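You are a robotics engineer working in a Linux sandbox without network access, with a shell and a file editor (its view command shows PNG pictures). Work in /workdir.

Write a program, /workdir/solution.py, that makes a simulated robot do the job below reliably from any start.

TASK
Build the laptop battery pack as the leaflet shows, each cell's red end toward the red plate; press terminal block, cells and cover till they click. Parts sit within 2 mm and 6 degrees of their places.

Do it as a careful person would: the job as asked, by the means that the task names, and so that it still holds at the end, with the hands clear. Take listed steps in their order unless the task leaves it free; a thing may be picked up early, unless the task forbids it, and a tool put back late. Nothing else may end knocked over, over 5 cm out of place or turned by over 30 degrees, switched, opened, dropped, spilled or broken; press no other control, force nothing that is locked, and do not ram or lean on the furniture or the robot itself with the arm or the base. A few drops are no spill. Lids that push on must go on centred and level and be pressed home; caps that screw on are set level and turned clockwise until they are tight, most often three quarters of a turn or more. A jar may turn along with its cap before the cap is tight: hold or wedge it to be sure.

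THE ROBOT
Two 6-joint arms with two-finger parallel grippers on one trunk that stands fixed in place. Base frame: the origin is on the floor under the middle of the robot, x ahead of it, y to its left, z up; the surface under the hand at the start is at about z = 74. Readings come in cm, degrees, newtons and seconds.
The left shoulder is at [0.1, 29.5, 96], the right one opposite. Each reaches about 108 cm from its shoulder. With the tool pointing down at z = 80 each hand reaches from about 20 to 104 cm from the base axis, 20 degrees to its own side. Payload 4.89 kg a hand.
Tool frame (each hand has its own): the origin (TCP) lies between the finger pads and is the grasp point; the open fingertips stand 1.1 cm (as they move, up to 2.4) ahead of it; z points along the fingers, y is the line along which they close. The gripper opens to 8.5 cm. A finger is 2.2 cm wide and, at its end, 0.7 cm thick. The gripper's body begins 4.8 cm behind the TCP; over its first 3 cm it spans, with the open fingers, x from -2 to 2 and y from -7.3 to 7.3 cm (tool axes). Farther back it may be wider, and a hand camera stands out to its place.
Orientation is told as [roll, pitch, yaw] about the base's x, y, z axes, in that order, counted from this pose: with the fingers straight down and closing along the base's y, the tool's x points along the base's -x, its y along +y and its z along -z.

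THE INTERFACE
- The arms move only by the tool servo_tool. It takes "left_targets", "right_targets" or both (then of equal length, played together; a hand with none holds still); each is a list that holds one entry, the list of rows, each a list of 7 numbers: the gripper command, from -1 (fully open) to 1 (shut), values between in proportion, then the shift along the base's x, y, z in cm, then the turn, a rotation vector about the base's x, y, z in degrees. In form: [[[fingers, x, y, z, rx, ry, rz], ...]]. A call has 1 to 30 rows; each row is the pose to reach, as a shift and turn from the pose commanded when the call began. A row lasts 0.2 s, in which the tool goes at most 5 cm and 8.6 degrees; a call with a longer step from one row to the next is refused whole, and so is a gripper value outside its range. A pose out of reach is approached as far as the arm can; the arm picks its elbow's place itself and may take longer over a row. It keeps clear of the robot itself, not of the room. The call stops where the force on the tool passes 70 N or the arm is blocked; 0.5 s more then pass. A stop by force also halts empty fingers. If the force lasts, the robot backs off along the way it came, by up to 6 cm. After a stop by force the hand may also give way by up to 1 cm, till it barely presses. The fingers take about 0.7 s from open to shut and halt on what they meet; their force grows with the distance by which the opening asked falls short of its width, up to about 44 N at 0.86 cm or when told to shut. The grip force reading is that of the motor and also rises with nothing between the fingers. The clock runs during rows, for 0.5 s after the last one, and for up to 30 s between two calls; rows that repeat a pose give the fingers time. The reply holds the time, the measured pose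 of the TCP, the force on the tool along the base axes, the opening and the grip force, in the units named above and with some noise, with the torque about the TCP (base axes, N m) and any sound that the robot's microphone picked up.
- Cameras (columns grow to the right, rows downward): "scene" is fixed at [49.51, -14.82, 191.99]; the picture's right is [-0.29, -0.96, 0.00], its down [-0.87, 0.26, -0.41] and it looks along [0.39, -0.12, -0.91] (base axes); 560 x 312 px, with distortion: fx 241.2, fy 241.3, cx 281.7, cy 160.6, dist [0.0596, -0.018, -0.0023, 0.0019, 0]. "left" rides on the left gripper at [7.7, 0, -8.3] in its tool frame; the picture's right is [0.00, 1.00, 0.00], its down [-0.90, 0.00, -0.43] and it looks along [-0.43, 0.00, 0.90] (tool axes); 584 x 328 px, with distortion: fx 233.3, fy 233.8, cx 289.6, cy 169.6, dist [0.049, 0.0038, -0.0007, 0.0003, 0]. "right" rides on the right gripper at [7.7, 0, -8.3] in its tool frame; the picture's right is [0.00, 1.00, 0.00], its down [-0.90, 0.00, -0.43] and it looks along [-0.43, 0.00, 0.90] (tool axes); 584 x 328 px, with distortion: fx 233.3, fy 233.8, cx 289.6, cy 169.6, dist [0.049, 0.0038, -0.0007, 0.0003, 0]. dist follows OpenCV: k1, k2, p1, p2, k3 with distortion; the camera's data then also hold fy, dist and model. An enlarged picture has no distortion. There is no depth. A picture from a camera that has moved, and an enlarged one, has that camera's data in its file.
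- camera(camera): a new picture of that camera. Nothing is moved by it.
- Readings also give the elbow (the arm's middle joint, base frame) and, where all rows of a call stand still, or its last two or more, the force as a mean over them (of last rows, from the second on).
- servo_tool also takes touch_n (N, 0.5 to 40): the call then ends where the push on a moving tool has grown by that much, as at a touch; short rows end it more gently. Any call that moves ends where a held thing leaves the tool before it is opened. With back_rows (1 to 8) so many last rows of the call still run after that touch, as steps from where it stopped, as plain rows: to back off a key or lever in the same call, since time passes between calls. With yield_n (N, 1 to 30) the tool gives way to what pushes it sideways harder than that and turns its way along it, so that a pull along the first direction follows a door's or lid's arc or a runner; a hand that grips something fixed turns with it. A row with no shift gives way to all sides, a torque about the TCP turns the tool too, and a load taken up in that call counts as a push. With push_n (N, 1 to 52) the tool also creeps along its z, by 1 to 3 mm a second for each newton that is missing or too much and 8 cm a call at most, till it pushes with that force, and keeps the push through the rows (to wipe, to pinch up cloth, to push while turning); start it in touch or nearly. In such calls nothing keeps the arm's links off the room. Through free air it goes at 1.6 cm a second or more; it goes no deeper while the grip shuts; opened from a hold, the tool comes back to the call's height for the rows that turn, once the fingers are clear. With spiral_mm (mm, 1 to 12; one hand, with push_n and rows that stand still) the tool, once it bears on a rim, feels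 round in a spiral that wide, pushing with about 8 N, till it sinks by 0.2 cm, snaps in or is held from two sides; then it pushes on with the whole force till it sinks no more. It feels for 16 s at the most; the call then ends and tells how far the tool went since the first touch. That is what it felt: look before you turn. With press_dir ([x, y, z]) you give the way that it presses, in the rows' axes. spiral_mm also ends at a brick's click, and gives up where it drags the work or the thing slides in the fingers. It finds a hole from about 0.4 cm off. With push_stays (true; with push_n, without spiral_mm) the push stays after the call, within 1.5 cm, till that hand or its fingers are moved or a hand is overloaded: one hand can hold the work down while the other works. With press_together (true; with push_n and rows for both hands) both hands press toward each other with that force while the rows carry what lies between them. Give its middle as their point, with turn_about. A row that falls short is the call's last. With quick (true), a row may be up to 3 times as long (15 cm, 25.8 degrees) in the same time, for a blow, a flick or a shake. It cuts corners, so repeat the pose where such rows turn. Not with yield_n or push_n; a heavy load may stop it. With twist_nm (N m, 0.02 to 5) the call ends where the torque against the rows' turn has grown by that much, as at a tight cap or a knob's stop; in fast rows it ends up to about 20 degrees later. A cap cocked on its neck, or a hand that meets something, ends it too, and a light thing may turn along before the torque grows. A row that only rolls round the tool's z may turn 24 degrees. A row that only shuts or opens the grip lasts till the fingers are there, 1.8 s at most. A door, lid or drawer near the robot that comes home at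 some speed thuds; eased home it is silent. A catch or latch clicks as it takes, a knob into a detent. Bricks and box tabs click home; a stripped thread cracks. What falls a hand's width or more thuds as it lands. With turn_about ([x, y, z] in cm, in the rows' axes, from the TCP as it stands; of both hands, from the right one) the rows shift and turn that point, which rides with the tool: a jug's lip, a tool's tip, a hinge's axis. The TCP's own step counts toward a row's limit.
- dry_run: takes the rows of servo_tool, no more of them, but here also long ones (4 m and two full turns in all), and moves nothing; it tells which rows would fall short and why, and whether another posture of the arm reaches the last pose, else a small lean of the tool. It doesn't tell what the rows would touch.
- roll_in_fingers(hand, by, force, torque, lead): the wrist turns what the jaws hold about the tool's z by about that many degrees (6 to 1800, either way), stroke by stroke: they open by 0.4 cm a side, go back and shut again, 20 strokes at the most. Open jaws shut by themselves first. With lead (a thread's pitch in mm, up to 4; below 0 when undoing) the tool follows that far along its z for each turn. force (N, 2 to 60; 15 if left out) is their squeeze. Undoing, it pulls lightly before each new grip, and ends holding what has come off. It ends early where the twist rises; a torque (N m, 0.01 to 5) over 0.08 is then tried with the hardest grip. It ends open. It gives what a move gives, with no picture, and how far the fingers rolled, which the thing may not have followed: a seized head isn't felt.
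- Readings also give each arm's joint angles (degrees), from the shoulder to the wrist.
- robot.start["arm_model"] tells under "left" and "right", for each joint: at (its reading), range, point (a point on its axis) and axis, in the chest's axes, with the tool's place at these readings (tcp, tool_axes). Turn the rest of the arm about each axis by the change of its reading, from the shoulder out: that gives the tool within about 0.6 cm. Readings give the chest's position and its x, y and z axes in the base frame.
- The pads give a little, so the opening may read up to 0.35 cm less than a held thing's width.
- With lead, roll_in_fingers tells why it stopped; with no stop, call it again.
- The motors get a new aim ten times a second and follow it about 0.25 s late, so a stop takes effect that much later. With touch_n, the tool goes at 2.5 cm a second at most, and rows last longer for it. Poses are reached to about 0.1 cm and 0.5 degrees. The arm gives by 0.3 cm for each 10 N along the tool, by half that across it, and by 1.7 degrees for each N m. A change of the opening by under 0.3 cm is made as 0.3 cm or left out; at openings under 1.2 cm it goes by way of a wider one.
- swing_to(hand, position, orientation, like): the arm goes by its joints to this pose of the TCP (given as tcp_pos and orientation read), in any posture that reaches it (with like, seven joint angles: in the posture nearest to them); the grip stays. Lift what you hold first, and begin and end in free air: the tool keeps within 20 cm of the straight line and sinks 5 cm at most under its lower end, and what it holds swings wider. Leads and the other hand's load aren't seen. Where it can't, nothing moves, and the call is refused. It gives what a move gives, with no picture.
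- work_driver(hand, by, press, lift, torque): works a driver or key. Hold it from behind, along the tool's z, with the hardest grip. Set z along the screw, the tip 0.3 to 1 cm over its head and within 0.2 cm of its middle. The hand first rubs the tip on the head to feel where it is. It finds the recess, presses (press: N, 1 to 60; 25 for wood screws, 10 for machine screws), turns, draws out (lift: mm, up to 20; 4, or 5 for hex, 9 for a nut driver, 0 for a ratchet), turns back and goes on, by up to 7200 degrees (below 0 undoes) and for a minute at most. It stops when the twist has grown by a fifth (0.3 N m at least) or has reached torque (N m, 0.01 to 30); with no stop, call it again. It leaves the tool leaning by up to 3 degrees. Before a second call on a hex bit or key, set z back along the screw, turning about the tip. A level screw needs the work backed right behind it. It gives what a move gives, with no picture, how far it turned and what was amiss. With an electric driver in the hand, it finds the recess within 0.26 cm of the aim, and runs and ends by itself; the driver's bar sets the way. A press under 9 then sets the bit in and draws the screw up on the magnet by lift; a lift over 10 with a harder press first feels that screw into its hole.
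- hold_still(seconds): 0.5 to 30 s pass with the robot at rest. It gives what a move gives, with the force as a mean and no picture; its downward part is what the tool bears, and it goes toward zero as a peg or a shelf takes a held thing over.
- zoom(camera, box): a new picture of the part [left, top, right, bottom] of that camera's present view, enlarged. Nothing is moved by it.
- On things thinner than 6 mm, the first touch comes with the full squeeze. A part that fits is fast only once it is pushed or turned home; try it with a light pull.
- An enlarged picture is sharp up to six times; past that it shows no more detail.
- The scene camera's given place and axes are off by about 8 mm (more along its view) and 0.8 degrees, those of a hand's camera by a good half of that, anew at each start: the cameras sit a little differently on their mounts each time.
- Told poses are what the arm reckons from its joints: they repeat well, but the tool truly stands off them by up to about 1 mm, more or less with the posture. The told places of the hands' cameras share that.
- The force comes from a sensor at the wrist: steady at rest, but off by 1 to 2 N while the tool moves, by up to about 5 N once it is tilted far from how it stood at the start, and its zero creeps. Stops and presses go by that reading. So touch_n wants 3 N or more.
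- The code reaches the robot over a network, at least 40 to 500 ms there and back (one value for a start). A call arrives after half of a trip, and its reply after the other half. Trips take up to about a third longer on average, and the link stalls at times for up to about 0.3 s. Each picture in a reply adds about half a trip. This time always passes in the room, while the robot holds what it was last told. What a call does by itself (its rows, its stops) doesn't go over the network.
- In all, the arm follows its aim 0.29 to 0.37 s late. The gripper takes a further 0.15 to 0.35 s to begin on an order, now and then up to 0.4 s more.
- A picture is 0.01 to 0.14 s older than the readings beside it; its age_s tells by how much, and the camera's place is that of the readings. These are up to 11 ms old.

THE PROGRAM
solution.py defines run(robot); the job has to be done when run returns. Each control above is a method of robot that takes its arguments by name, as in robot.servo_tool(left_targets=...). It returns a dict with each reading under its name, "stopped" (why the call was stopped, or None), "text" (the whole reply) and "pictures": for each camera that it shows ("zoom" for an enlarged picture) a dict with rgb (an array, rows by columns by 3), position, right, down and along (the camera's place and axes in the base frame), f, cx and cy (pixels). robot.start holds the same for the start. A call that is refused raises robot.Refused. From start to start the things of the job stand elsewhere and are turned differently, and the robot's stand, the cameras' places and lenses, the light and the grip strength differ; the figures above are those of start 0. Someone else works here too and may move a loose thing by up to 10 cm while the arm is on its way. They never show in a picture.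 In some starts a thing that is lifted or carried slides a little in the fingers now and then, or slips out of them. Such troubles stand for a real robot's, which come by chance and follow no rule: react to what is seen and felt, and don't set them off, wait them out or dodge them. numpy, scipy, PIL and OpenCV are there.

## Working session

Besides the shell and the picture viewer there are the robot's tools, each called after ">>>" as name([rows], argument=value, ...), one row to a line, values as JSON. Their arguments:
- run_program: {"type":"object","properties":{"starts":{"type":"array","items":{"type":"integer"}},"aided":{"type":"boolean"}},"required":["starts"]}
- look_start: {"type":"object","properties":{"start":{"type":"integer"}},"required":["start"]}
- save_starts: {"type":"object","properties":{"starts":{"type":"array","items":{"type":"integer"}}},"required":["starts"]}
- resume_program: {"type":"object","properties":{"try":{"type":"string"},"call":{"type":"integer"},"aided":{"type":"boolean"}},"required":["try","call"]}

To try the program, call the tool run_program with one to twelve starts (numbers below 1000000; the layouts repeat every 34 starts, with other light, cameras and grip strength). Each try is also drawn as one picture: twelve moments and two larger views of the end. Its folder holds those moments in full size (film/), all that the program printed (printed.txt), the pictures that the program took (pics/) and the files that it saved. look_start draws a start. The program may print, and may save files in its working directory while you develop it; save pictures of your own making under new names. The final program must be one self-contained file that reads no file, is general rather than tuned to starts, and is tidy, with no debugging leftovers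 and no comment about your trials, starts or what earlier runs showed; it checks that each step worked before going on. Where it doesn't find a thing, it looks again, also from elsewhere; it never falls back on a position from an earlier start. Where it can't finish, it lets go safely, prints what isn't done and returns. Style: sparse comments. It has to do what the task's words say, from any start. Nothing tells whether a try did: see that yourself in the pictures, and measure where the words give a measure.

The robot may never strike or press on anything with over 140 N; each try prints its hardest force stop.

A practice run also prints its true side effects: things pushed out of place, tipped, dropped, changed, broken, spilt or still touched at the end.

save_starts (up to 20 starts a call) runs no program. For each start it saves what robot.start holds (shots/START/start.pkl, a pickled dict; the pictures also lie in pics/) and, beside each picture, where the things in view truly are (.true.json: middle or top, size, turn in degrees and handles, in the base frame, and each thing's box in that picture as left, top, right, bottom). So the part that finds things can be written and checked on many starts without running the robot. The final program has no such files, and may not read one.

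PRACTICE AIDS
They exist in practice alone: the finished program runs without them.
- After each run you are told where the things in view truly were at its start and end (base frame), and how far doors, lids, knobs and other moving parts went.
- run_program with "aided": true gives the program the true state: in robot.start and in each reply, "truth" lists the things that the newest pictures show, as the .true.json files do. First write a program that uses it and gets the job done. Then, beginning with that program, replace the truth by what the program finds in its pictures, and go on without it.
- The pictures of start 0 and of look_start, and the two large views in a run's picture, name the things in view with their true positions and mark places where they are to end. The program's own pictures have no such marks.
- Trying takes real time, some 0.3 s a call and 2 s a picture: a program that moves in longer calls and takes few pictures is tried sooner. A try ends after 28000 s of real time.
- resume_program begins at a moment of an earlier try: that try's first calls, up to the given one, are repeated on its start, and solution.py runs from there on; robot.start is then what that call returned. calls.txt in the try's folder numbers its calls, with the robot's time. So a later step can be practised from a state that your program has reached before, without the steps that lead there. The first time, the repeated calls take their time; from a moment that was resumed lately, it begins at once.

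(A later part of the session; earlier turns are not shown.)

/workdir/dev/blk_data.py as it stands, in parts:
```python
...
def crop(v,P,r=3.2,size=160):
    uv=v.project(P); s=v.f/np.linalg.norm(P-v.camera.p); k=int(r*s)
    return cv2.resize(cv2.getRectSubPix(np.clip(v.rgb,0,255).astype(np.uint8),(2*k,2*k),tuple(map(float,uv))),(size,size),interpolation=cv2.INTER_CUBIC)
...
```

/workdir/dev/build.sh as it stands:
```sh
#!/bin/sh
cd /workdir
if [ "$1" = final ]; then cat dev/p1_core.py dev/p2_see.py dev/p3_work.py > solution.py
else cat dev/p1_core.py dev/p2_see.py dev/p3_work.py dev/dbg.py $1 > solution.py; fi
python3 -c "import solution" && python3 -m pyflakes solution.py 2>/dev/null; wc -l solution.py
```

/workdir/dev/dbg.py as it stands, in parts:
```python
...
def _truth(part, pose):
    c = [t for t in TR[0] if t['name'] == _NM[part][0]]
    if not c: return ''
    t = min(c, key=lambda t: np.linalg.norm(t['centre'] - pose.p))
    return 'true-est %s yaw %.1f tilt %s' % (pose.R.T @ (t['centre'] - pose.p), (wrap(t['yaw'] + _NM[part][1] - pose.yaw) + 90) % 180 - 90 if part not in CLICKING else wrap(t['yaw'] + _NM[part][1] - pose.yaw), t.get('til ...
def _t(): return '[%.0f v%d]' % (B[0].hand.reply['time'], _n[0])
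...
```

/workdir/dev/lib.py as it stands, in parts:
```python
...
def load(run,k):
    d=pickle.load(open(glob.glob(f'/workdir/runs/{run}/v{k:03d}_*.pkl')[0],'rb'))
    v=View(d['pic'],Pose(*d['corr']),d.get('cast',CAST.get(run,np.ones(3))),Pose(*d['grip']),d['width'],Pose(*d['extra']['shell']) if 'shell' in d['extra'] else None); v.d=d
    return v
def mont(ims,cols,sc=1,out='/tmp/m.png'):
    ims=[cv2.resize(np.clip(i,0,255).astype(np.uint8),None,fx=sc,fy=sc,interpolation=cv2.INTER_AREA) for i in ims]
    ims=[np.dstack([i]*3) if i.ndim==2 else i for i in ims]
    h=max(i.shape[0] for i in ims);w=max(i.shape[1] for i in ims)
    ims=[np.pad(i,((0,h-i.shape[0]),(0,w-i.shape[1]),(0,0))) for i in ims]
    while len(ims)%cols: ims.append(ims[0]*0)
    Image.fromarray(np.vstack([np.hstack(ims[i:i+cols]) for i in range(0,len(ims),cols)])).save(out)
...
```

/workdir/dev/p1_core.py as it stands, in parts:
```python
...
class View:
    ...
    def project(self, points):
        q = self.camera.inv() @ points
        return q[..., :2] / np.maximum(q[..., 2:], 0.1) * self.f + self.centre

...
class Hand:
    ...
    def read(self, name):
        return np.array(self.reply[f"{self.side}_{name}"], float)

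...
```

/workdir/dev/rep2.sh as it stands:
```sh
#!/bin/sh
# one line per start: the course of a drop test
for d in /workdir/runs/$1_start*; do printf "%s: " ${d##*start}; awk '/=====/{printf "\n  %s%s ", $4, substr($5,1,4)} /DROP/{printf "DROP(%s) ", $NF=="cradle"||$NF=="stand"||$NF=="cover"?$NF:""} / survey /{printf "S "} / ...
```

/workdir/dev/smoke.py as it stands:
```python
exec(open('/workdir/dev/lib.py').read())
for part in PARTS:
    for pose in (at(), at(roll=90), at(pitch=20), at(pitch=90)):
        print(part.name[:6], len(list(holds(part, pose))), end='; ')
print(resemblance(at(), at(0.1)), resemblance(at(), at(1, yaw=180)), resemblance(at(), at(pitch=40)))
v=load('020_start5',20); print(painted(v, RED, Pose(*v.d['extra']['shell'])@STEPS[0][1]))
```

>>> run_program(starts=[245,170,148,362,434,107], aided=true)

```text
start 245: the program ran to its end; ended at 699 s after 385 calls; force stops 0; side effects: bp block on the floor; picture: runs/046_start245/film.png
truly, at the start (base frame, cm): blue minus plate middle [69.9, -11.1, 75.4], turned -92.0 degrees; yellow link plate middle [69.6, -17.5, 75.4], turned -92.0 degrees; yellow link plate middle [70.0, -7.9, 75.4], turned -92.0 degrees; red plus plate middle [69.8, -14.3, 75.4], turned -92.0 degrees; protection board middle [70.1, -4.8, 75.3], turned -2.0 degrees; white terminal block middle [56.2, -34.5, 74.7], turned 117.0 degrees; lithium cell middle [63.1, -45.7, 75.4], turned 81.0 degrees; lithium cell middle [69.0, -38.8, 75.3], turned -4.0 degrees; lithium cell middle [59.6, -14.0, 74.9], turned 146.0 degrees; lithium cell middle [61.6, -22.3, 74.9], turned -175.0 degrees; lithium cell middle [84.4, -46.4, 74.9], turned 106.0 degrees; lithium cell middle [75.5, -47.3, 74.9],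 turned -145.0 degrees; battery pack cover middle [87.2, -18.5, 74.6], turned 92.0 degrees; laptop drive middle [27.0, -60.0, 90.3], turned -83.0 degrees; slotted parts stand middle [69.9, -11.1, 74.5], turned -92.0 degrees; cell cradle middle [64.5, -36.6, 74.5], turned -95.0 degrees
truly, at the end (base frame, cm): blue minus plate middle [77.1, -11.5, 75.5], turned -90.0 degrees; yellow link plate middle [77.1, -25.5, 75.5], turned -90.0 degrees; yellow link plate middle [77.2, -18.5, 75.5], turned -90.0 degrees; red plus plate middle [77.1, -32.5, 75.5], turned -90.0 degrees; protection board middle [79.7, -22.0, 75.5], turned 90.0 degrees; lithium cell middle [63.1, -45.7, 75.4], turned 81.0 degrees; lithium cell middle [69.0, -38.8, 75.3], turned -4.0 degrees; lithium cell middle [59.6, -14.0, 74.9], turned 146.0 degrees; lithium cell middle [61.6, -22.3, 74.9], turned -175.0 degrees; lithium cell middle [84.4, -46.4, 74.9], turned 106.0 degrees; lithium cell middle [75.5, -47.3, 74.9], turned -145.0 degrees; battery pack cover middle [87.2, -18.5, 74.6], turned 92.0 degrees; slotted parts stand middle [69.9, -11.1, 74.5], turned -92.0 degrees; battery pack shell middle [77.5, -23.0, 75.2], turned -90.0 degrees; battery leaflet middle [106.2, -25.1, 87.3], turned -86.0 degrees
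Stopped: the terminal block was not found. Not fitted: terminal block, cell, cell, cell, cell, cell, cell, cover

start 170: the program ran to its end; ended at 690 s after 355 calls; force stops 0; side effects: none; picture: runs/046_start170/film.png
truly, at the start (base frame, cm): blue minus plate middle [73.9, -8.3, 75.4], turned -87.0 degrees; yellow link plate middle [74.2, -14.7, 75.4], turned -87.0 degrees; yellow link plate middle [73.8, -5.1, 75.4], turned -87.0 degrees; red plus plate middle [74.1, -11.5, 75.4], turned -87.0 degrees; protection board middle [73.7, -1.9, 75.3], turned 3.0 degrees; white terminal block middle [76.5, 3.9, 74.7], turned -22.0 degrees; lithium cell middle [62.2, -39.7, 74.9], turned 87.0 degrees; lithium cell middle [70.8, -22.1, 74.9], turned 50.0 degrees; lithium cell middle [71.0, -36.4, 75.4], turned 6.0 degrees; lithium cell middle [92.5, -44.0, 74.9], turned -167.0 degrees; lithium cell middle [73.6, -58.1, 74.9], turned -32.0 degrees; lithium cell middle [76.7, -42.4, 75.3], turned -173.0 degrees; battery pack cover middle [92.0, -15.5, 74.6], turned -91.0 degrees; slotted parts stand middle [73.9, -8.3, 74.5], turned -87.0 degrees; cell cradle middle [71.2, -38.0, 74.5], turned -84.0 degrees; battery pack shell middle [82.5, -23.0, 75.2], turned -90.0 degrees
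truly, at the end (base frame, cm): blue minus plate middle [82.1, -11.4, 75.5], turned -90.0 degrees; yellow link plate middle [82.1, -25.4, 75.5], turned -90.0 degrees; yellow link plate middle [82.1, -18.5, 75.5], turned -90.0 degrees; red plus plate middle [82.0, -32.4, 75.5], turned -90.0 degrees; protection board middle [84.7, -22.0, 75.5], turned 90.0 degrees; white terminal block middle [82.5, -34.7, 75.4], turned -90.0 degrees; lithium cell middle [62.2, -39.7, 74.9], turned 87.0 degrees; lithium cell middle [70.8, -22.1, 74.9], turned 50.0 degrees; lithium cell middle [71.0, -36.4, 75.4], turned 6.0 degrees; lithium cell middle [92.5, -44.0, 74.9], turned -167.0 degrees; lithium cell middle [73.6, -58.1, 74.9], turned -32.0 degrees; lithium cell middle [76.9, -42.6, 75.3], turned -172.0 degrees; battery pack cover middle [92.0, -15.5, 74.6], turned -91.0 degrees; battery pack shell middle [82.5, -23.0, 75.2], turned -90.0 degrees; cell cradle middle [71.2, -38.0, 74.5], turned -84.0 degrees; battery leaflet middle [111.2, -24.5, 87.3], turned -86.0 degrees
Stopped: cycles done. Not fitted: cell, cell, cell, cell, cell, cell, cover

start 148: the program ran to its end; ended at 1142 s after 563 calls; force stops 0; side effects: none; picture: runs/046_start148/film.png
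truly, at the start (base frame, cm): blue minus plate middle [42.2, -7.0, 75.4], turned -96.0 degrees; yellow link plate middle [41.6, -13.3, 75.4], turned -96.0 degrees; yellow link plate middle [42.6, -3.8, 75.4], turned -96.0 degrees; red plus plate middle [41.9, -10.1, 75.4], turned -96.0 degrees; protection board middle [42.9, -0.6, 75.3], turned -6.0 degrees; white terminal block middle [53.8, -1.2, 74.7], turned 83.0 degrees; lithium cell middle [39.0, -19.6, 74.9], turned -27.0 degrees; lithium cell middle [63.0, -14.5, 74.9], turned 54.0 degrees; lithium cell middle [32.1, -33.2, 74.9], turned -77.0 degrees; lithium cell middle [52.9, -45.3, 74.9], turned -127.0 degrees; lithium cell middle [33.3, -10.9, 74.9], turned 56.0 degrees; lithium cell middle [50.6, -45.1, 74.9], turned 55.0 degrees; battery pack cover middle [64.3, -38.1, 74.6], turned -78.0 degrees; cell cradle middle [40.0, -36.0, 74.5], turned -90.0 degrees; slotted parts stand middle [42.2, -7.0, 74.5], turned -96.0 degrees; battery pack shell middle [52.5, -23.0, 75.2], turned -90.0 degrees
truly, at the end (base frame, cm): blue minus plate middle [52.0, -11.5, 75.5], turned -90.0 degrees; yellow link plate middle [52.1, -25.5, 75.5], turned -90.0 degrees; yellow link plate middle [52.1, -18.5, 75.5], turned -90.0 degrees; red plus plate middle [52.1, -32.5, 75.5], turned 90.0 degrees; protection board middle [54.7, -22.0, 75.5], turned 90.0 degrees; white terminal block middle [52.5, -34.8, 75.4], turned -90.0 degrees; lithium cell middle [39.0, -19.6, 74.9], turned -27.0 degrees; lithium cell middle [63.0, -14.5, 74.9], turned 54.0 degrees; lithium cell middle [32.1, -33.2, 74.9], turned -77.0 degrees; lithium cell middle [52.9, -45.3, 74.9], turned -127.0 degrees; lithium cell middle [33.3,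 -10.9, 74.9], turned 56.0 degrees; lithium cell middle [50.6, -45.1, 74.9], turned 55.0 degrees; battery pack cover middle [64.3, -38.1, 74.6], turned -78.0 degrees; battery pack shell middle [52.5, -23.1, 75.2], turned -90.0 degrees; cell cradle middle [40.0, -36.0, 74.5], turned -90.0 degrees; battery leaflet middle [83.0, -21.3, 87.3], turned -87.0 degrees
the plus plate slipped out of the fingers - trying again
the plus plate was not gripped - trying again
the plus plate was not gripped - trying again
the terminal block slipped out of the fingers - trying again
the terminal block was not gripped - trying again
the terminal block was not gripped - trying again
the terminal block was not gripped - trying again
the terminal block was not gripped - trying again
the terminal block was not gripped - trying again
the terminal block was not gripped - trying again
the terminal block slipped out of the fingers - trying again
Stopped: cycles done. Not fitted: cell, cell, cell, cell, cell, cell, cover

start 362: the program ran to its end; ended at 763 s after 384 calls; force stops 0; side effects: none; picture: runs/046_start362/film.png
truly, at the start (base frame, cm): blue minus plate middle [63.7, -11.7, 75.4], turned -86.0 degrees; yellow link plate middle [64.1, -18.1, 75.4], turned -86.0 degrees; yellow link plate middle [63.4, -8.5, 75.4], turned -86.0 degrees; red plus plate middle [63.9, -14.9, 75.4], turned -86.0 degrees; protection board middle [63.2, -5.4, 75.3], turned 4.0 degrees; white terminal block middle [54.6, -14.9, 74.7], turned 106.0 degrees; lithium cell middle [72.9, -57.4, 74.9], turned -21.0 degrees; lithium cell middle [64.2, -24.4, 74.9], turned -43.0 degrees; lithium cell middle [51.0, -53.3, 74.9], turned 149.0 degrees; lithium cell middle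 [82.4, -42.4, 74.9], turned 89.0 degrees; lithium cell middle [52.2, -35.8, 74.9], turned -103.0 degrees; lithium cell middle [55.8, -26.9, 74.9], turned -4.0 degrees; battery pack cover middle [81.2, -18.1, 74.6], turned -95.0 degrees; slotted parts stand middle [63.7, -11.7, 74.5], turned -86.0 degrees; laptop drive middle [22.0, -65.0, 90.3], turned -83.0 degrees; wireless card middle [38.0, -78.0, 90.1], turned -83.0 degrees
truly, at the end (base frame, cm): blue minus plate middle [72.1, -16.6, 75.5], turned -90.0 degrees; yellow link plate middle [72.1, -30.5, 75.5], turned -90.0 degrees; yellow link plate middle [72.2, -23.5, 75.5], turned -90.0 degrees; red plus plate middle [72.0, -37.6, 75.5], turned -90.0 degrees; protection board middle [74.7, -27.1, 75.5], turned -90.0 degrees; white terminal block middle [72.5, -39.8, 75.4], turned -90.0 degrees; lithium cell middle [72.9, -57.4, 74.9], turned -21.0 degrees; lithium cell middle [64.2, -24.4, 74.9], turned -43.0 degrees; lithium cell middle [51.0, -53.3, 74.9], turned 149.0 degrees; lithium cell middle [82.4, -42.4, 74.9], turned 89.0 degrees; lithium cell middle [52.2, -35.8, 74.9], turned -103.0 degrees; lithium cell middle [55.8, -26.9, 74.9], turned -4.0 degrees; battery pack cover middle [81.2, -18.1, 74.6], turned -95.0 degrees; battery pack shell middle [72.5, -28.0, 75.2], turned -90.0 degrees; cell cradle middle [60.0, -41.0, 74.5], turned -90.0 degrees; battery leaflet middle [101.8, -33.0, 87.3], turned -84.0 degrees
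Stopped: cycles done. Not fitted: cell, cell, cell, cell, cell, cell, cover

start 434: the program ran to its end; ended at 829 s after 407 calls; force stops 0; side effects: none; picture: runs/046_start434/film.png
truly, at the start (base frame, cm): blue minus plate middle [53.7, -12.0, 75.4], turned -90.0 degrees; yellow link plate middle [53.6, -18.4, 75.4], turned -90.0 degrees; yellow link plate middle [53.7, -8.8, 75.4], turned -90.0 degrees; red plus plate middle [53.6, -15.2, 75.4], turned -90.0 degrees; protection board middle [53.7, -5.6, 75.3], turned 0.0 degrees; white terminal block middle [48.6, -26.2, 74.7], turned 23.0 degrees; lithium cell middle [49.5, -57.8, 74.9], turned -81.0 degrees; lithium cell middle [61.3, -14.6, 74.9], turned 76.0 degrees; lithium cell middle [78.6, -40.5, 74.9], turned -134.0 degrees; lithium cell middle [55.3, -25.2, 74.9], turned -171.0 degrees; lithium cell middle [46.6, -44.5, 74.9], turned 117.0 degrees; lithium cell middle [65.3, -54.3, 74.9], turned -166.0 degrees; battery pack cover middle [77.3, -16.8, 74.6], turned 97.0 degrees; slotted parts stand middle [53.7, -12.0, 74.5], turned -90.0 degrees; cell cradle middle [55.0, -41.0, 74.5], turned -90.0 degrees; laptop drive middle [17.0, -65.0, 90.3], turned -83.0 degrees
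truly, at the end (base frame, cm): blue minus plate middle [67.1, -16.5, 75.5], turned -90.0 degrees; yellow link plate middle [67.1, -30.5, 75.5], turned -90.0 degrees; yellow link plate middle [67.1, -23.5, 75.5], turned -90.0 degrees; red plus plate middle [67.2, -37.5, 75.5], turned -90.0 degrees; protection board middle [69.7, -27.0, 75.5], turned 91.0 degrees; white terminal block middle [67.6, -39.7, 75.4], turned -89.0 degrees; lithium cell middle [49.5, -57.8, 74.9], turned -81.0 degrees; lithium cell middle [61.3, -14.6, 74.9], turned 76.0 degrees; lithium cell middle [78.6, -40.5, 74.9], turned -134.0 degrees; lithium cell middle [55.3, -25.2, 74.9], turned -171.0 degrees; lithium cell middle [46.6, -44.5, 74.9], turned 117.0 degrees; lithium cell middle [65.3, -54.3, 74.9], turned -166.0 degrees; battery pack cover middle [77.3, -16.8, 74.6], turned 97.0 degrees; battery pack shell middle [67.5, -28.0, 75.2], turned -90.0 degrees; cell cradle middle [54.8, -40.4, 74.5], turned -89.0 degrees; battery leaflet middle [96.6, -24.9, 87.3], turned -92.0 degrees
the terminal block was not gripped - trying again
the terminal block slipped out of the fingers - trying again
the terminal block was not gripped - trying again
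Stopped: cycles done. Not fitted: cell, cell, cell, cell, cell, cell, cover

start 107: the program ran to its end; ended at 817 s after 383 calls; force stops 0; side effects: none; picture: runs/046_start107/film.png
truly, at the start (base frame, cm): blue minus plate middle [56.5, -17.6, 75.4], turned -105.0 degrees; yellow link plate middle [54.8, -23.8, 75.4], turned -105.0 degrees; yellow link plate middle [57.3, -14.5, 75.4], turned -105.0 degrees; red plus plate middle [55.6, -20.7, 75.4], turned -105.0 degrees; protection board middle [58.2, -11.4, 75.3], turned -15.0 degrees; white terminal block middle [84.9, -37.6, 74.7], turned -158.0 degrees; lithium cell middle [56.7, -31.2, 74.9], turned -116.0 degrees; lithium cell middle [47.3, -30.5, 74.9], turned -144.0 degrees; lithium cell middle [48.0, -41.9, 74.9], turned -102.0 degrees; lithium cell middle [67.2, -57.2, 74.9], turned -9.0 degrees; lithium cell middle [77.0, -48.1, 74.9], turned 61.0 degrees; lithium cell middle [61.5, -66.0, 74.9], turned -55.0 degrees; battery pack cover middle [75.0, -16.4, 74.6], turned -92.0 degrees; cell cradle middle [55.0, -46.0, 74.5], turned -90.0 degrees; slotted parts stand middle [56.5, -17.6, 74.5], turned -105.0 degrees; battery pack shell middle [67.5, -33.0, 75.2], turned -90.0 degrees
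truly, at the end (base frame, cm): blue minus plate middle [67.1, -21.6, 75.5], turned -90.0 degrees; yellow link plate middle [67.1, -35.5, 75.5], turned -90.0 degrees; yellow link plate middle [67.2, -28.6, 75.5], turned -90.0 degrees; red plus plate middle [67.2, -42.5, 75.5], turned -90.0 degrees; protection board middle [69.7, -32.0, 75.5], turned -90.0 degrees; white terminal block middle [67.6, -44.8, 75.4], turned -90.0 degrees; lithium cell middle [56.7, -31.2, 74.9], turned -116.0 degrees; lithium cell middle [47.3, -30.5, 74.9], turned -144.0 degrees; lithium cell middle [48.0, -41.9, 74.9], turned -102.0 degrees; lithium cell middle [67.2, -57.2, 74.9], turned -9.0 degrees; lithium cell middle [77.0, -48.1, 74.9], turned 61.0 degrees; lithium cell middle [61.5, -66.0, 74.9], turned -55.0 degrees; battery pack cover middle [75.0, -16.4, 74.6], turned -92.0 degrees; battery pack shell middle [67.6, -33.1, 75.2], turned -90.0 degrees; cell cradle middle [55.0, -46.0, 74.5], turned -90.0 degrees; battery leaflet middle [98.7, -31.8, 87.3], turned -90.0 degrees
Stopped: cycles done. Not fitted: cell, cell, cell, cell, cell, cell, cover
```

```bash
cd /workdir && dev/rep2.sh 046
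```

```text
107:   4prot e fit S   5term e fit DROP(cradle) S e roll e fit DROP(stand) S e roll e fit DROP(cradle) S e fit DROP(stand) S e roll e roll e fit DROP(cover) S e fit Stopped: cycles done. Not fitted: cell, cell, cell, cell, ce 
148:   0plus S e fit <slipped out of the fingers> S e aside <was not gripped> S e aside <was not gripped> S e aside e stand   4prot e fit S   5term e fit DROP(cradle) S e roll e fit DROP(stand) S e e S e e e fit <slipped out of the fingers> S e fit DROP(stand) S e roll <was not gripped> S e roll <was not gripped> S e roll <was not gripped> S e roll <was not gripped> S e e roll <was not gripped> S e roll <was not gripped> S e aside e roll e roll e fit <slipped out of the fingers> S e aside e fit Stopped: cycles done. Not fitted: cell, cell, cell, cell, ce 
170:   4prot e fit S   5term e fit DROP(cradle) S e fit DROP(stand) S e roll e roll e fit DROP(cradle) S e roll e fit DROP(stand) S e e roll e fit DROP(cover) S e e aside e fit Stopped: cycles done. Not fitted: cell, cell, cell, cell, ce 
245:   4prot e fit S   5term e fit DROP(cradle) S e aside e roll e fit DROP(stand) S e aside e roll e fit DROP(cradle) S e e S e e e e S e e e e e e S e e e e e e Stopped: the terminal block was not found. Not fitted: termi 
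362:   4prot e fit S   5term e fit DROP(cradle) S e aside e roll e fit DROP(stand) S e roll e roll e fit DROP(cradle) S e roll e roll e fit DROP(stand) S e fit DROP(cover) S e roll e fit Stopped: cycles done. Not fitted: cell, cell, cell, cell, ce 
434:   4prot e fit S   5term e fit DROP(cradle) S e roll <was not gripped> S e roll <slipped out of the fingers> S e roll e fit DROP(stand) S e roll <was not gripped> S e aside e roll e fit DROP(cradle) S e aside e fit DROP(stand) S e fit DROP(cover) S e aside e roll e fit Stopped: cycles done. Not fitted: cell, cell, cell, cell, ce 
```

```bash
cd /workdir && dev/build.sh dev/x_rand.py && python3 dev/smoke.py | tail -3
```

```text
1785 solution.py
cover 700; cover 700; cover 700; cover 1400; cell 392; cell 392; cell 392; cell 392; plus p 280; plus p 400; plus p 280; plus p 280; minus  280; minus  400; minus  280; minus  280; link p 280; link p 400; link p 280; link p 280; protec 140; protec 200; protec 140; protec 280; termin 296; termin 296; termin 296; termin 296; 0.9991673607254694 0.42324086244530706 0.0
0.0
```

>>> run_program(starts=[54,55,57,59,61,63,64,65], aided=true)

```text
start 54: the program ran to its end; ended at 740 s after 390 calls; force stops 0; side effects: none; picture: runs/047_start54/film.png
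truly, at the start (base frame, cm): blue minus plate middle [55.1, -11.7, 75.4], turned -82.0 degrees; yellow link plate middle [56.0, -18.0, 75.4], turned -82.0 degrees; yellow link plate middle [54.6, -8.5, 75.4], turned -82.0 degrees; red plus plate middle [55.5, -14.9, 75.4], turned -82.0 degrees; protection board middle [54.1, -5.4, 75.3], turned 8.0 degrees; white terminal block middle [70.2, -40.5, 74.7], turned 135.0 degrees; lithium cell middle [54.6, -29.1, 75.4], turned 2.0 degrees; lithium cell middle [47.5, -20.0, 74.9], turned 72.0 degrees; lithium cell middle [46.7, -37.8, 74.9], turned -68.0 degrees; lithium cell middle [55.0, -39.3, 75.4], turned 2.0 degrees; lithium cell middle [61.8, -19.5, 74.9], turned 90.0 degrees; lithium cell middle [53.5, -55.9, 74.9], turned -155.0 degrees; battery pack cover middle [78.9, -37.0, 74.6], turned 96.0 degrees; cell cradle middle [54.9, -37.5, 74.5], turned -88.0 degrees; slotted parts stand middle [55.1, -11.7, 74.5], turned -82.0 degrees; battery pack shell middle [67.5, -23.0, 75.2], turned -90.0 degrees
truly, at the end (base frame, cm): blue minus plate middle [67.1, -11.5, 75.5], turned -90.0 degrees; yellow link plate middle [67.2, -25.5, 75.5], turned -90.0 degrees; yellow link plate middle [67.1, -18.5, 75.5], turned -90.0 degrees; red plus plate middle [67.2, -32.4, 75.5], turned 90.0 degrees; protection board middle [69.7, -21.9, 75.5], turned -90.0 degrees; white terminal block middle [67.6, -34.7, 75.4], turned -90.0 degrees; lithium cell middle [66.0, -15.0, 75.6], turned -91.0 degrees; lithium cell middle [68.2, -22.0, 75.6], turned -90.0 degrees; lithium cell middle [68.2, -15.0, 75.6], turned -90.0 degrees; lithium cell middle [66.0, -22.0, 75.6], turned -91.0 degrees; lithium cell middle [66.0,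 -29.0, 75.6], turned -90.0 degrees; battery pack cover middle [67.6, -23.0, 76.1], turned -90.0 degrees; battery pack shell middle [67.6, -23.0, 75.2], turned -90.0 degrees; slotted parts stand middle [55.1, -11.7, 74.5], turned -82.0 degrees; cell cradle middle [54.9, -37.5, 74.5], turned -88.0 degrees; battery leaflet middle [97.3, -30.0, 87.3], turned -82.0 degrees
the plus plate slipped out of the fingers - trying again
the link plate slipped out of the fingers - trying again
the protection board slipped out of the fingers - trying again
the terminal block slipped out of the fingers - trying again
The battery pack is built.

start 55: the program ran to its end; ended at 792 s after 470 calls; force stops 0; side effects: none; picture: runs/047_start55/film.png
truly, at the start (base frame, cm): blue minus plate middle [52.4, -7.2, 75.4], turned -85.0 degrees; yellow link plate middle [53.0, -13.5, 75.4], turned -85.0 degrees; yellow link plate middle [52.1, -4.0, 75.4], turned -85.0 degrees; red plus plate middle [52.7, -10.4, 75.4], turned -85.0 degrees; protection board middle [51.8, -0.8, 75.3], turned 5.0 degrees; white terminal block middle [42.0, -34.4, 74.7], turned -43.0 degrees; lithium cell middle [66.5, -47.7, 74.9], turned -139.0 degrees; lithium cell middle [49.6, -37.5, 75.4], turned 110.0 degrees; lithium cell middle [39.8, -43.9, 74.9], turned 66.0 degrees; lithium cell middle [52.4, -21.0, 74.9], turned -133.0 degrees; lithium cell middle [48.7, -53.4, 74.9], turned -166.0 degrees; lithium cell middle [58.8, -46.1, 74.9], turned 92.0 degrees; battery pack cover middle [75.5, -19.6, 74.6], turned -78.0 degrees; cell cradle middle [50.0, -36.0, 74.5], turned -90.0 degrees; slotted parts stand middle [52.4, -7.2, 74.5], turned -85.0 degrees; battery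 pack shell middle [62.5, -23.0, 75.2], turned -90.0 degrees
truly, at the end (base frame, cm): blue minus plate middle [62.1, -11.5, 75.5], turned -90.0 degrees; yellow link plate middle [62.1, -25.5, 75.5], turned -90.0 degrees; yellow link plate middle [62.1, -18.5, 75.5], turned -90.0 degrees; red plus plate middle [62.1, -32.5, 75.5], turned -90.0 degrees; protection board middle [64.8, -22.0, 75.5], turned 90.0 degrees; white terminal block middle [62.6, -34.7, 75.4], turned -90.0 degrees; lithium cell middle [61.0, -22.0, 75.6], turned -90.0 degrees; lithium cell middle [63.2, -22.0, 75.6], turned -90.0 degrees; lithium cell middle [63.2, -29.0, 75.6], turned -90.0 degrees; lithium cell middle [61.0, -15.0, 75.6], turned -90.0 degrees; battery pack cover middle [62.6, -23.0, 76.1], turned -90.0 degrees; battery pack shell middle [62.6, -23.0, 75.2], turned -90.0 degrees; cell cradle middle [50.0, -36.0, 74.5], turned -90.0 degrees; slotted parts stand middle [52.4, -7.2, 74.5], turned -85.0 degrees; battery leaflet middle [93.4, -31.8, 87.3], turned -91.0 degrees
the link plate slipped out of the fingers - trying again
the terminal block slipped out of the fingers - trying again
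the cell slipped out of the fingers - trying again
the cell slipped out of the fingers - trying again
the cell slipped out of the fingers - trying again
The battery pack is built.

start 57: the program ran to its end; ended at 1014 s after 506 calls; force stops 0; side effects: none; picture: runs/047_start57/film.png
truly, at the start (base frame, cm): blue minus plate middle [57.5, -16.4, 75.4], turned -95.0 degrees; yellow link plate middle [56.9, -22.8, 75.4], turned -95.0 degrees; yellow link plate middle [57.7, -13.2, 75.4], turned -95.0 degrees; red plus plate middle [57.2, -19.6, 75.4], turned -95.0 degrees; protection board middle [58.0, -10.0, 75.3], turned -5.0 degrees; white terminal block middle [67.0, -62.5, 74.7], turned 168.0 degrees; lithium cell middle [57.4, -29.8, 74.9], turned -170.0 degrees; lithium cell middle [48.2, -24.4, 74.9], turned 75.0 degrees; lithium cell middle [48.6, -63.1, 74.9], turned -92.0 degrees; lithium cell middle [55.1, -42.8, 75.4], turned 64.0 degrees; lithium cell middle [62.2, -62.4, 74.9], turned 92.0 degrees; lithium cell middle [74.4, -59.9, 74.9], turned -47.0 degrees; battery pack cover middle [76.3, -30.0, 74.6], turned -85.0 degrees; cell cradle middle [55.0, -46.0, 74.5], turned -90.0 degrees; slotted parts stand middle [57.5, -16.4, 74.5], turned -95.0 degrees; laptop drive middle [17.0, -70.0, 90.3], turned -83.0 degrees
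truly, at the end (base frame, cm): blue minus plate middle [67.2, -21.5, 75.5], turned -91.0 degrees; yellow link plate middle [67.2, -35.5, 75.5], turned -90.0 degrees; yellow link plate middle [67.1, -28.5, 75.5], turned -90.0 degrees; red plus plate middle [67.1, -42.5, 75.5], turned -90.0 degrees; protection board middle [69.7, -32.0, 75.5], turned 90.0 degrees; lithium cell middle [66.0, -25.0, 75.6], turned -90.0 degrees; lithium cell middle [68.2, -32.0, 75.6], turned -90.0 degrees; lithium cell middle [68.2, -39.0, 75.6], turned -90.0 degrees; battery pack cover middle [67.6, -33.0, 76.1], turned -90.0 degrees; battery pack shell middle [67.6, -33.0, 75.2], turned -90.0 degrees; battery leaflet middle [96.1, -33.5, 87.3], turned -79.0 degrees; cell cradle middle [55.0, -46.0, 74.5], turned -90.0 degrees; slotted parts stand middle [57.5, -16.4, 74.5], turned -95.0 degrees
the plus plate slipped out of the fingers - trying again
the protection board slipped out of the fingers - trying again
the terminal block slipped out of the fingers - trying again
the cell slipped out of the fingers - trying again
the cell slipped out of the fingers - trying again
the cell slipped out of the fingers - trying again
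the cover slipped out of the fingers - trying again
the cover does not lie at its depth - trying again
the cover does not lie at its depth - trying again
The battery pack is built.

start 59: the program ran to its end; ended at 1029 s after 362 calls; force stops 0; side effects: none; picture: runs/047_start59/film.png
truly, at the start (base frame, cm): blue minus plate middle [59.0, -10.0, 75.4], turned -93.0 degrees; yellow link plate middle [58.7, -16.4, 75.4], turned -93.0 degrees; yellow link plate middle [59.2, -6.8, 75.4], turned -93.0 degrees; red plus plate middle [58.8, -13.2, 75.4], turned -93.0 degrees; protection board middle [59.4, -3.6, 75.3], turned -3.0 degrees; white terminal block middle [69.2, -2.8, 74.7], turned 106.0 degrees; lithium cell middle [63.8, -22.3, 74.9], turned 175.0 degrees; lithium cell middle [53.2, -27.9, 74.9], turned 113.0 degrees; lithium cell middle [68.5, -44.6, 74.9], turned 56.0 degrees; lithium cell middle [60.0, -40.6, 75.4], turned 121.0 degrees; lithium cell middle [57.9, -54.4, 74.9], turned 48.0 degrees; lithium cell middle [66.1, -14.1, 74.9], turned -88.0 degrees; battery pack cover middle [82.3, -20.0, 74.6], turned -87.0 degrees; cell cradle middle [60.0, -36.0, 74.5], turned -90.0 degrees; wireless card middle [38.0, -73.0, 90.1], turned -83.0 degrees; slotted parts stand middle [59.0, -10.0, 74.5], turned -93.0 degrees
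truly, at the end (base frame, cm): blue minus plate middle [59.0, -10.0, 75.4], turned -93.0 degrees; yellow link plate middle [58.7, -16.4, 75.4], turned -93.0 degrees; yellow link plate middle [59.2, -6.8, 75.4], turned -93.0 degrees; red plus plate middle [66.2, -20.1, 74.2], turned 84.0 degrees; protection board middle [59.4, -3.6, 75.3], turned -3.0 degrees; white terminal block middle [69.2, -2.8, 74.7], turned 106.0 degrees; lithium cell middle [63.7, -22.2, 74.9], turned 175.0 degrees; lithium cell middle [53.2, -27.9, 74.9], turned 113.0 degrees; lithium cell middle [68.5, -44.6, 74.9], turned 56.0 degrees; lithium cell middle [60.0, -40.6, 75.4], turned 121.0 degrees; lithium cell middle [57.9, -54.4, 74.9], turned 48.0 degrees; lithium cell middle [66.1, -14.1, 74.9], turned -88.0 degrees; battery pack cover middle [82.3, -20.0, 74.6], turned -87.0 degrees; battery pack shell middle [72.5, -23.0, 75.2], turned -90.0 degrees; slotted parts stand middle [59.0, -10.0, 74.5], turned -93.0 degrees; cell cradle middle [60.0, -36.0, 74.5], turned -90.0 degrees
the plus plate slipped out of the fingers - trying again
the plus plate was not gripped - trying again
the plus plate was not gripped - trying again
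the plus plate was not gripped - trying again
the plus plate was not gripped - trying again
the plus plate was not gripped - trying again
the plus plate was not gripped - trying again
the plus plate was not gripped - trying again
the plus plate was not gripped - trying again
the plus plate was not gripped - trying again
the plus plate was not gripped - trying again
the plus plate was not gripped - trying again
the plus plate was not gripped - trying again
the plus plate was not gripped - trying again
the plus plate was not gripped - trying again
the plus plate was not gripped - trying again
the plus plate was not gripped - trying again
the plus plate was not gripped - trying again
Stopped: the plus plate could not be fitted. Not fitted: plus plate, minus plate, link plate, link plate, protection board, terminal block, cell, cell, cell, cell, cell, cell, cover

start 61: the program ran to its end; ended at 1154 s after 620 calls; force stops 0; side effects: none; picture: runs/047_start61/film.png
truly, at the start (base frame, cm): blue minus plate middle [63.5, -9.5, 75.4], turned -102.0 degrees; yellow link plate middle [62.2, -15.7, 75.4], turned -102.0 degrees; yellow link plate middle [64.2, -6.3, 75.4], turned -102.0 degrees; red plus plate middle [62.9, -12.6, 75.4], turned -102.0 degrees; protection board middle [64.8, -3.2, 75.3], turned -12.0 degrees; white terminal block middle [59.4, -26.0, 74.7], turned -26.0 degrees; lithium cell middle [68.4, -58.8, 74.9], turned 17.0 degrees; lithium cell middle [55.9, -17.5, 74.9], turned -97.0 degrees; lithium cell middle [66.5, -27.9, 75.4], turned -117.0 degrees; lithium cell middle [81.8, -45.1, 74.9], turned -63.0 degrees; lithium cell middle [66.3, -43.7, 75.4], turned 84.0 degrees; lithium cell middle [62.8, -52.0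, 74.9], turned 101.0 degrees; battery pack cover middle [90.9, -23.9, 74.6], turned 86.0 degrees; slotted parts stand middle [63.5, -9.5, 74.5], turned -102.0 degrees; cell cradle middle [66.5, -33.9, 74.5], turned -92.0 degrees; laptop drive middle [27.0, -60.0, 90.3], turned -83.0 degrees
truly, at the end (base frame, cm): blue minus plate middle [77.1, -11.4, 75.5], turned -90.0 degrees; yellow link plate middle [77.2, -25.5, 75.5], turned -89.0 degrees; yellow link plate middle [77.2, -18.4, 75.5], turned 90.0 degrees; red plus plate middle [77.2, -32.5, 75.5], turned -90.0 degrees; protection board middle [79.7, -21.9, 75.5], turned -90.0 degrees; white terminal block middle [77.6, -34.7, 75.4], turned -90.0 degrees; lithium cell middle [78.2, -15.0, 75.6], turned -90.0 degrees; lithium cell middle [76.0, -22.0, 75.6], turned -90.0 degrees; lithium cell middle [76.0, -29.0, 75.6], turned -90.0 degrees; lithium cell middle [76.0, -15.0, 75.6], turned -90.0 degrees; battery pack cover middle [77.6, -23.0, 76.1], turned -90.0 degrees; battery pack shell middle [77.6, -23.0, 75.2], turned -90.0 degrees; cell cradle middle [66.5, -33.9, 74.5], turned -92.0 degrees; slotted parts stand middle [63.5, -9.6, 74.5], turned -102.0 degrees; battery leaflet middle [109.3, -29.9, 87.3], turned -91.0 degrees
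the plus plate slipped out of the fingers - trying again
the link plate slipped out of the fingers - trying again
the link plate slipped out of the fingers - trying again
the link plate slipped out of the fingers - trying again
the protection board slipped out of the fingers - trying again
the terminal block slipped out of the fingers - trying again
the cell slipped out of the fingers - trying again
the cell slipped out of the fingers - trying again
the cell slipped out of the fingers - trying again
the cell slipped out of the fingers - trying again
the cell slipped out of the fingers - trying again
the cover slipped out of the fingers - trying again
the cover was not gripped - trying again
The battery pack is built.

start 63: the program ran to its end; ended at 1058 s after 477 calls; force stops 0; side effects: none; picture: runs/047_start63/film.png
truly, at the start (base frame, cm): blue minus plate middle [38.6, -7.1, 75.4], turned -96.0 degrees; yellow link plate middle [37.9, -13.5, 75.4], turned -96.0 degrees; red plus plate middle [38.2, -10.3, 75.4], turned -96.0 degrees; protection board middle [39.2, -0.8, 75.3], turned -6.0 degrees; white terminal block middle [30.7, -8.3, 74.7], turned 157.0 degrees; lithium cell middle [37.5, -22.1, 74.9], turned 16.0 degrees; lithium cell middle [31.9, -32.2, 74.9], turned -105.0 degrees; lithium cell middle [51.6, -54.1, 74.9], turned -63.0 degrees; lithium cell middle [40.8, -57.6, 74.9], turned -175.0 degrees; lithium cell middle [51.7, -44.0, 74.9], turned 131.0 degrees; lithium cell middle [46.3, -44.9, 74.9], turned 87.0 degrees; battery pack cover middle [60.5, -27.4, 74.6], turned 91.0 degrees; battery pack shell middle [52.5, -23.0, 75.2], turned -90.0 degrees; wireless card middle [18.0, -73.0, 90.1], turned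 -83.0 degrees; slotted parts stand middle [38.6, -7.1, 74.5], turned -96.0 degrees; cell cradle middle [40.0, -36.0, 74.5], turned -90.0 degrees
truly, at the end (base frame, cm): protection board middle [54.7, -21.9, 75.5], turned 90.0 degrees; white terminal block middle [52.6, -34.7, 75.4], turned -90.0 degrees; lithium cell middle [51.0, -21.9, 75.6], turned -90.0 degrees; lithium cell middle [53.2, -28.9, 75.6], turned -90.0 degrees; battery pack cover middle [52.6, -22.9, 76.1], turned -90.0 degrees; battery pack shell middle [52.6, -22.9, 75.2], turned -90.0 degrees; cell cradle middle [40.0, -36.0, 74.5], turned -90.0 degrees; battery leaflet middle [77.3, -32.3, 87.3], turned -87.0 degrees; slotted parts stand middle [38.6, -7.1, 74.5], turned -96.0 degrees
the minus plate slipped out of the fingers - trying again
the link plate slipped out of the fingers - trying again
the protection board slipped out of the fingers - trying again
the protection board slipped out of the fingers - trying again
the terminal block slipped out of the fingers - trying again
the cell slipped out of the fingers - trying again
the cell slipped out of the fingers - trying again
the cell slipped out of the fingers - trying again
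the cover slipped out of the fingers - trying again
The battery pack is built.

start 64: the program ran to its end; ended at 859 s after 428 calls; force stops 0; side effects: none; picture: runs/047_start64/film.png
truly, at the start (base frame, cm): blue minus plate middle [46.9, -11.9, 75.4], turned -94.0 degrees; yellow link plate middle [46.5, -18.3, 75.4], turned -94.0 degrees; yellow link plate middle [47.1, -8.7, 75.4], turned -94.0 degrees; red plus plate middle [46.7, -15.1, 75.4], turned -94.0 degrees; protection board middle [47.3, -5.6, 75.3], turned -4.0 degrees; white terminal block middle [73.1, -14.0, 74.7], turned -9.0 degrees; lithium cell middle [49.1, -25.8, 75.4], turned 0.0 degrees; lithium cell middle [50.9, -57.5, 74.9], turned 164.0 degrees; lithium cell middle [41.6, -30.5, 74.9], turned 86.0 degrees; lithium cell middle [62.4, -54.9, 74.9], turned -86.0 degrees; lithium cell middle [64.1, -43.6, 74.9], turned -95.0 degrees; lithium cell middle [44.5, -42.3, 75.3], turned 172.0 degrees; battery pack cover middle [75.7, -31.2, 74.6], turned 91.0 degrees; cell cradle middle [49.1, -34.2, 74.5], turned -90.0 degrees; slotted parts stand middle [46.9, -11.9, 74.5], turned -94.0 degrees; battery pack shell middle [62.5, -23.0, 75.2], turned -90.0 degrees
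truly, at the end (base frame, cm): protection board middle [64.7, -22.0, 75.5], turned 90.0 degrees; white terminal block middle [62.6, -34.8, 75.4], turned -91.0 degrees; lithium cell middle [63.2, -29.0, 75.6], turned -90.0 degrees; lithium cell middle [61.0, -29.0, 75.6], turned -90.0 degrees; battery pack cover middle [62.6, -23.0, 76.1], turned -90.0 degrees; battery pack shell middle [62.6, -23.0, 75.2], turned -90.0 degrees; cell cradle middle [49.1, -34.2, 74.5], turned -90.0 degrees; slotted parts stand middle [46.9, -11.9, 74.5], turned -94.0 degrees; battery leaflet middle [94.5, -28.5, 87.3], turned -88.0 degrees
the plus plate slipped out of the fingers - trying again
the protection board slipped out of the fingers - trying again
the terminal block slipped out of the fingers - trying again
The battery pack is built.

start 65: the program ran to its end; ended at 896 s after 465 calls; force stops 0; side effects: none; picture: runs/047_start65/film.png
truly, at the start (base frame, cm): blue minus plate middle [32.1, -8.3, 75.4], turned -91.0 degrees; yellow link plate middle [32.0, -14.7, 75.4], turned -91.0 degrees; yellow link plate middle [32.1, -5.1, 75.4], turned -91.0 degrees; red plus plate middle [32.0, -11.5, 75.4], turned -91.0 degrees; protection board middle [32.2, -1.9, 75.3], turned -1.0 degrees; white terminal block middle [52.3, -4.4, 74.7], turned -138.0 degrees; lithium cell middle [32.3, -21.6, 74.9], turned -179.0 degrees; lithium cell middle [24.9, -11.1, 74.9], turned -99.0 degrees; lithium cell middle [48.6, -49.1, 74.9], turned 123.0 degrees; lithium cell middle [40.6, -58.1, 74.9], turned -55.0 degrees; lithium cell middle [24.5, -37.0, 75.2], turned -20.0 degrees; lithium cell middle [31.1, -56.2, 74.9], turned -120.0 degrees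; battery pack cover middle [51.3, -30.7, 74.6], turned 88.0 degrees; slotted parts stand middle [32.1, -8.3, 74.5], turned -91.0 degrees; battery pack shell middle [42.5, -23.0, 75.2], turned -90.0 degrees; cell cradle middle [30.5, -35.8, 74.5], turned -88.0 degrees
truly, at the end (base frame, cm): protection board middle [44.8, -22.1, 75.5], turned -90.0 degrees; white terminal block middle [42.6, -34.8, 75.4], turned -90.0 degrees; lithium cell middle [41.0, -15.0, 75.6], turned -90.0 degrees; battery pack cover middle [42.6, -23.0, 76.1], turned -90.0 degrees; battery pack shell middle [42.6, -23.0, 75.2], turned -90.0 degrees; cell cradle middle [30.5, -35.8, 74.5], turned -88.0 degrees; slotted parts stand middle [32.1, -8.3, 74.5], turned -91.0 degrees; battery leaflet middle [74.0, -29.1, 87.3], turned -88.0 degrees
the minus plate slipped out of the fingers - trying again
the link plate slipped out of the fingers - trying again
the protection board slipped out of the fingers - trying again
the terminal block slipped out of the fingers - trying again
the cell slipped out of the fingers - trying again
The battery pack is built.
```

```bash
cd /workdir && dev/rep2.sh 047 | sed 's/<slipped out of the fingers>//g; s/<was not gripped>/<NG>/g; s/DROP() /D/g'; grep -c "heard: snap" runs/047*/log.txt | tr '\n' ' '
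```

```text
54:   0plus S e fit D S e stand   3link e fit D e   4prot e fit D e S   5term e fit D e 
55:   3link e fit D e   4prot e fit S   5term e fit D e aside e fit   7cell e fit D S e e fit   9cell e fit  S e fit   10cell e S e fit D S e e fit 
57:   0plus S e fit D e S e fit   4prot e fit D S e fit S   5term e fit D e   6cell e fit D S e fit   7cell e fit D e S e fit   8cell e S e fit   9cell e S e fit   11cell e fit D e   12cove e S e fit D e <does not lie at its depth> e <does not lie at its depth> e fit 
59:   0plus S e fit D e S e stand <NG> S e stand <NG> S e stand <NG> S e aside <NG> S e stand <NG> S e aside <NG> S e aside <NG> S e aside <NG> S e aside <NG> S e aside <NG> S e stand <NG> S e aside <NG> S e aside <NG> S e stand <NG> S e aside <NG> S e aside <NG> S e aside <NG> Stopped: the plus plate could not be fitted. Not fitted: plu 
61:   0plus S e fit D S e fit   2link e fit D e S e fit   3link e fit  S e stand D S e stand   4prot e fit D S e fit S   5term e fit D S e fit   6cell e fit D e   7cell S e e fit   8cell e fit D e S e fit  S e fit   10cell e aside e fit D e   11cell S e fit D e   12cove e fit D e S e fit <NG> S e aside e fit 
63:   1minu e fit D e   2link e fit D e   4prot e fit D S e fit  S e fit S   5term e fit D S e fit   7cell e fit D e S e fit   8cell e S e fit   9cell e S e fit D e   10cell S e e fit   11cell e fit D e   12cove e fit D e 
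64:   0plus S e fit D e   4prot e fit D S e fit S   5term e fit D S e fit 
65:   1minu e fit D e   3link e fit D S e fit   4prot e fit D S e fit S   5term e fit D e aside e fit   6cell e aside e fit   11cell e fit D S e fit 
runs/047_start54/log.txt:8 runs/047_start55/log.txt:8 runs/047_start57/log.txt:8 runs/047_start59/log.txt:0 runs/047_start61/log.txt:8 runs/047_start63/log.txt:8 runs/047_start64/log.txt:8 runs/047_start65/log.txt:8 
```

```bash
cd /workdir && grep -vE "survey|rec[12] " runs/047_start59/log.txt | sed 's/  */ /g; s/true-est//; s/the plus plate was not gripped - trying again/NG/' | cut -c1-130 | sed -n 2,40p; cat > /tmp/v.py <<'E'
exec(open('/workdir/dev/blk_data.py').read().split("if __name__")[0])
R='047_start59'; P=np.array([66.2,-20.1,74.2])
fs=sorted(glob.glob(f'/workdir/runs/{R}/v*_approach.pkl'))[1:4]+sorted(glob.glob(f'/workdir/runs/{R}/v*_examine.pkl'))[3:5]+sorted(glob.glob(f'/workdir/runs/{R}/v*_survey.pkl'))[4:8]
T=[]
for f in fs:
    v=load(R,int(f.split('/')[-1][1:4])); uv=v.project(P); h,w=v.rgb.shape[:2]
    if 0<uv[0]<w and 0<uv[1]<h: T.append(crop(v,P,7 if 'survey' in f else 4,300))
mont(T[-4:],4)
E
python3 /tmp/v.py
```

```text
 press 4 z 3.30 [-0.1 -0.5 3.2] [0.03 0.01 0.01]
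shell (72.00 -21.93 74.74 | 0.0 0.0 -90.0) corr (0.06 0.24 -0.44 | 0.2 -0.2 -0.2) cast [1. 1. 0.97] [(array([1.07, 0.5 , 0.46]), -
[50 v10] ===== 0 plus plate
[100 v17] rec3 (-8.84 -13.17 0.71 | 0.1 -0.1 87.0) 0.75  [-0.02 -0.1 -0.05] yaw 0.0 tilt 0
[100 v17] hold (0.00 0.00 2.55 | 0.0 0.0 0.0) open 1.74 fit yaw -3
[110 v17] taken 0.40
 route [ -9. -13.] [-3. -6.] [11. -6.] [11. 0.]
[114 v17] ! FORCED DROP at (7.80 -5.56 6.04 | 0.0 0.2 90.0)
the plus plate slipped out of the fingers - trying again
[165 v25] rec3 (-1.87 -5.79 -0.52 | 89.9 -0.2 83.7) 0.93  [-0.01 -0.02 0.03] yaw 0.3 tilt 90
[165 v25] hold (-0.71 2.36 0.00 | -90.0 0.0 0.0) open 3.10 stand yaw -6
[169 v25] ! early touch 1.76 [0. 0.4 1.4] [-0.06 -0.03 0.01]
 press 3 z 3.28 [-0.4 0.8 3.7] [-0.09 -0.01 0. ]
NG
[223 v32] rec3 (-1.86 -5.80 -0.49 | -89.9 0.1 83.5) 0.94  [ 0. 0.05 -0.02] yaw 0.4 tilt 90
[223 v32] hold (1.49 -2.32 0.00 | -90.0 0.0 -180.0) open 3.10 stand yaw 174
[227 v32] ! early touch 1.78 [-0.1 0. 1. ] [ 0.01 -0.03 0.02]
 press 3 z 3.31 [0.1 0. 1.4] [ 0. -0.04 0.02]
NG
[278 v39] rec3 (-1.87 -5.79 -0.49 | 90.0 -0.1 83.6) 0.95  [-0.01 -0.05 0.03] yaw 0.4 tilt 90
[278 v39] hold (-1.49 2.32 0.00 | -90.0 0.0 0.0) open 3.10 stand yaw -6
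[283 v39] ! early touch 1.73 [ 0.4 -0.3 1.4] [0.03 0.02 0.02]
 press 3 z 3.25 [-0.1 0.1 3.1] [0.02 0. 0.01]
NG
[330 v46] rec3 (-1.90 -5.72 -0.58 | -89.7 -0.3 83.6) 0.86  [-0.07 -0.04 -0.07] yaw 0.4 tilt 90
[330 v46] hold (0.00 -2.22 0.00 | 90.0 -90.0 0.0) open 5.58 aside yaw 84
[335 v46] ! early touch 1.36 [ 0.2 -0.3 1.1] [0.05 0. 0.01]
 press 3 z 2.67 [-0.2 -0.7 2.9] [ 0.09 -0.07 0.01]
NG
[386 v53] rec3 (-1.86 -5.78 -0.52 | -89.9 0.2 83.1) 0.93  [-0.02 0.02 -0.03] yaw 0.8 tilt 90
[386 v53] hold (0.71 -2.35 0.00 | -90.0 0.0 -180.0) open 3.10 stand yaw 173
[390 v53] ! early touch 1.82 [ 0.1 -0.1 0.4] [0.03 0.02 0. ]
 press 3 z 3.34 [-0.4 0.4 3. ] [-0.04 -0.01 -0.01]
NG
[442 v60] rec3 (-1.86 -5.79 -0.47 | 89.9 0.0 83.6) 0.88  [-0.01 -0.07 0.02] yaw 0.4 tilt 90
[442 v60] hold (-0.00 2.29 -0.57 | -180.0 50.0 -90.0) open 5.58 aside yaw 84
[446 v60] ! early touch 1.33 [-0.4 0.4 1.4] [-0.12 -0.1 0.05]
 press 3 z 2.61 [-1.5 0.7 0.5] [-0.02 -0.01 0.04]
NG
```

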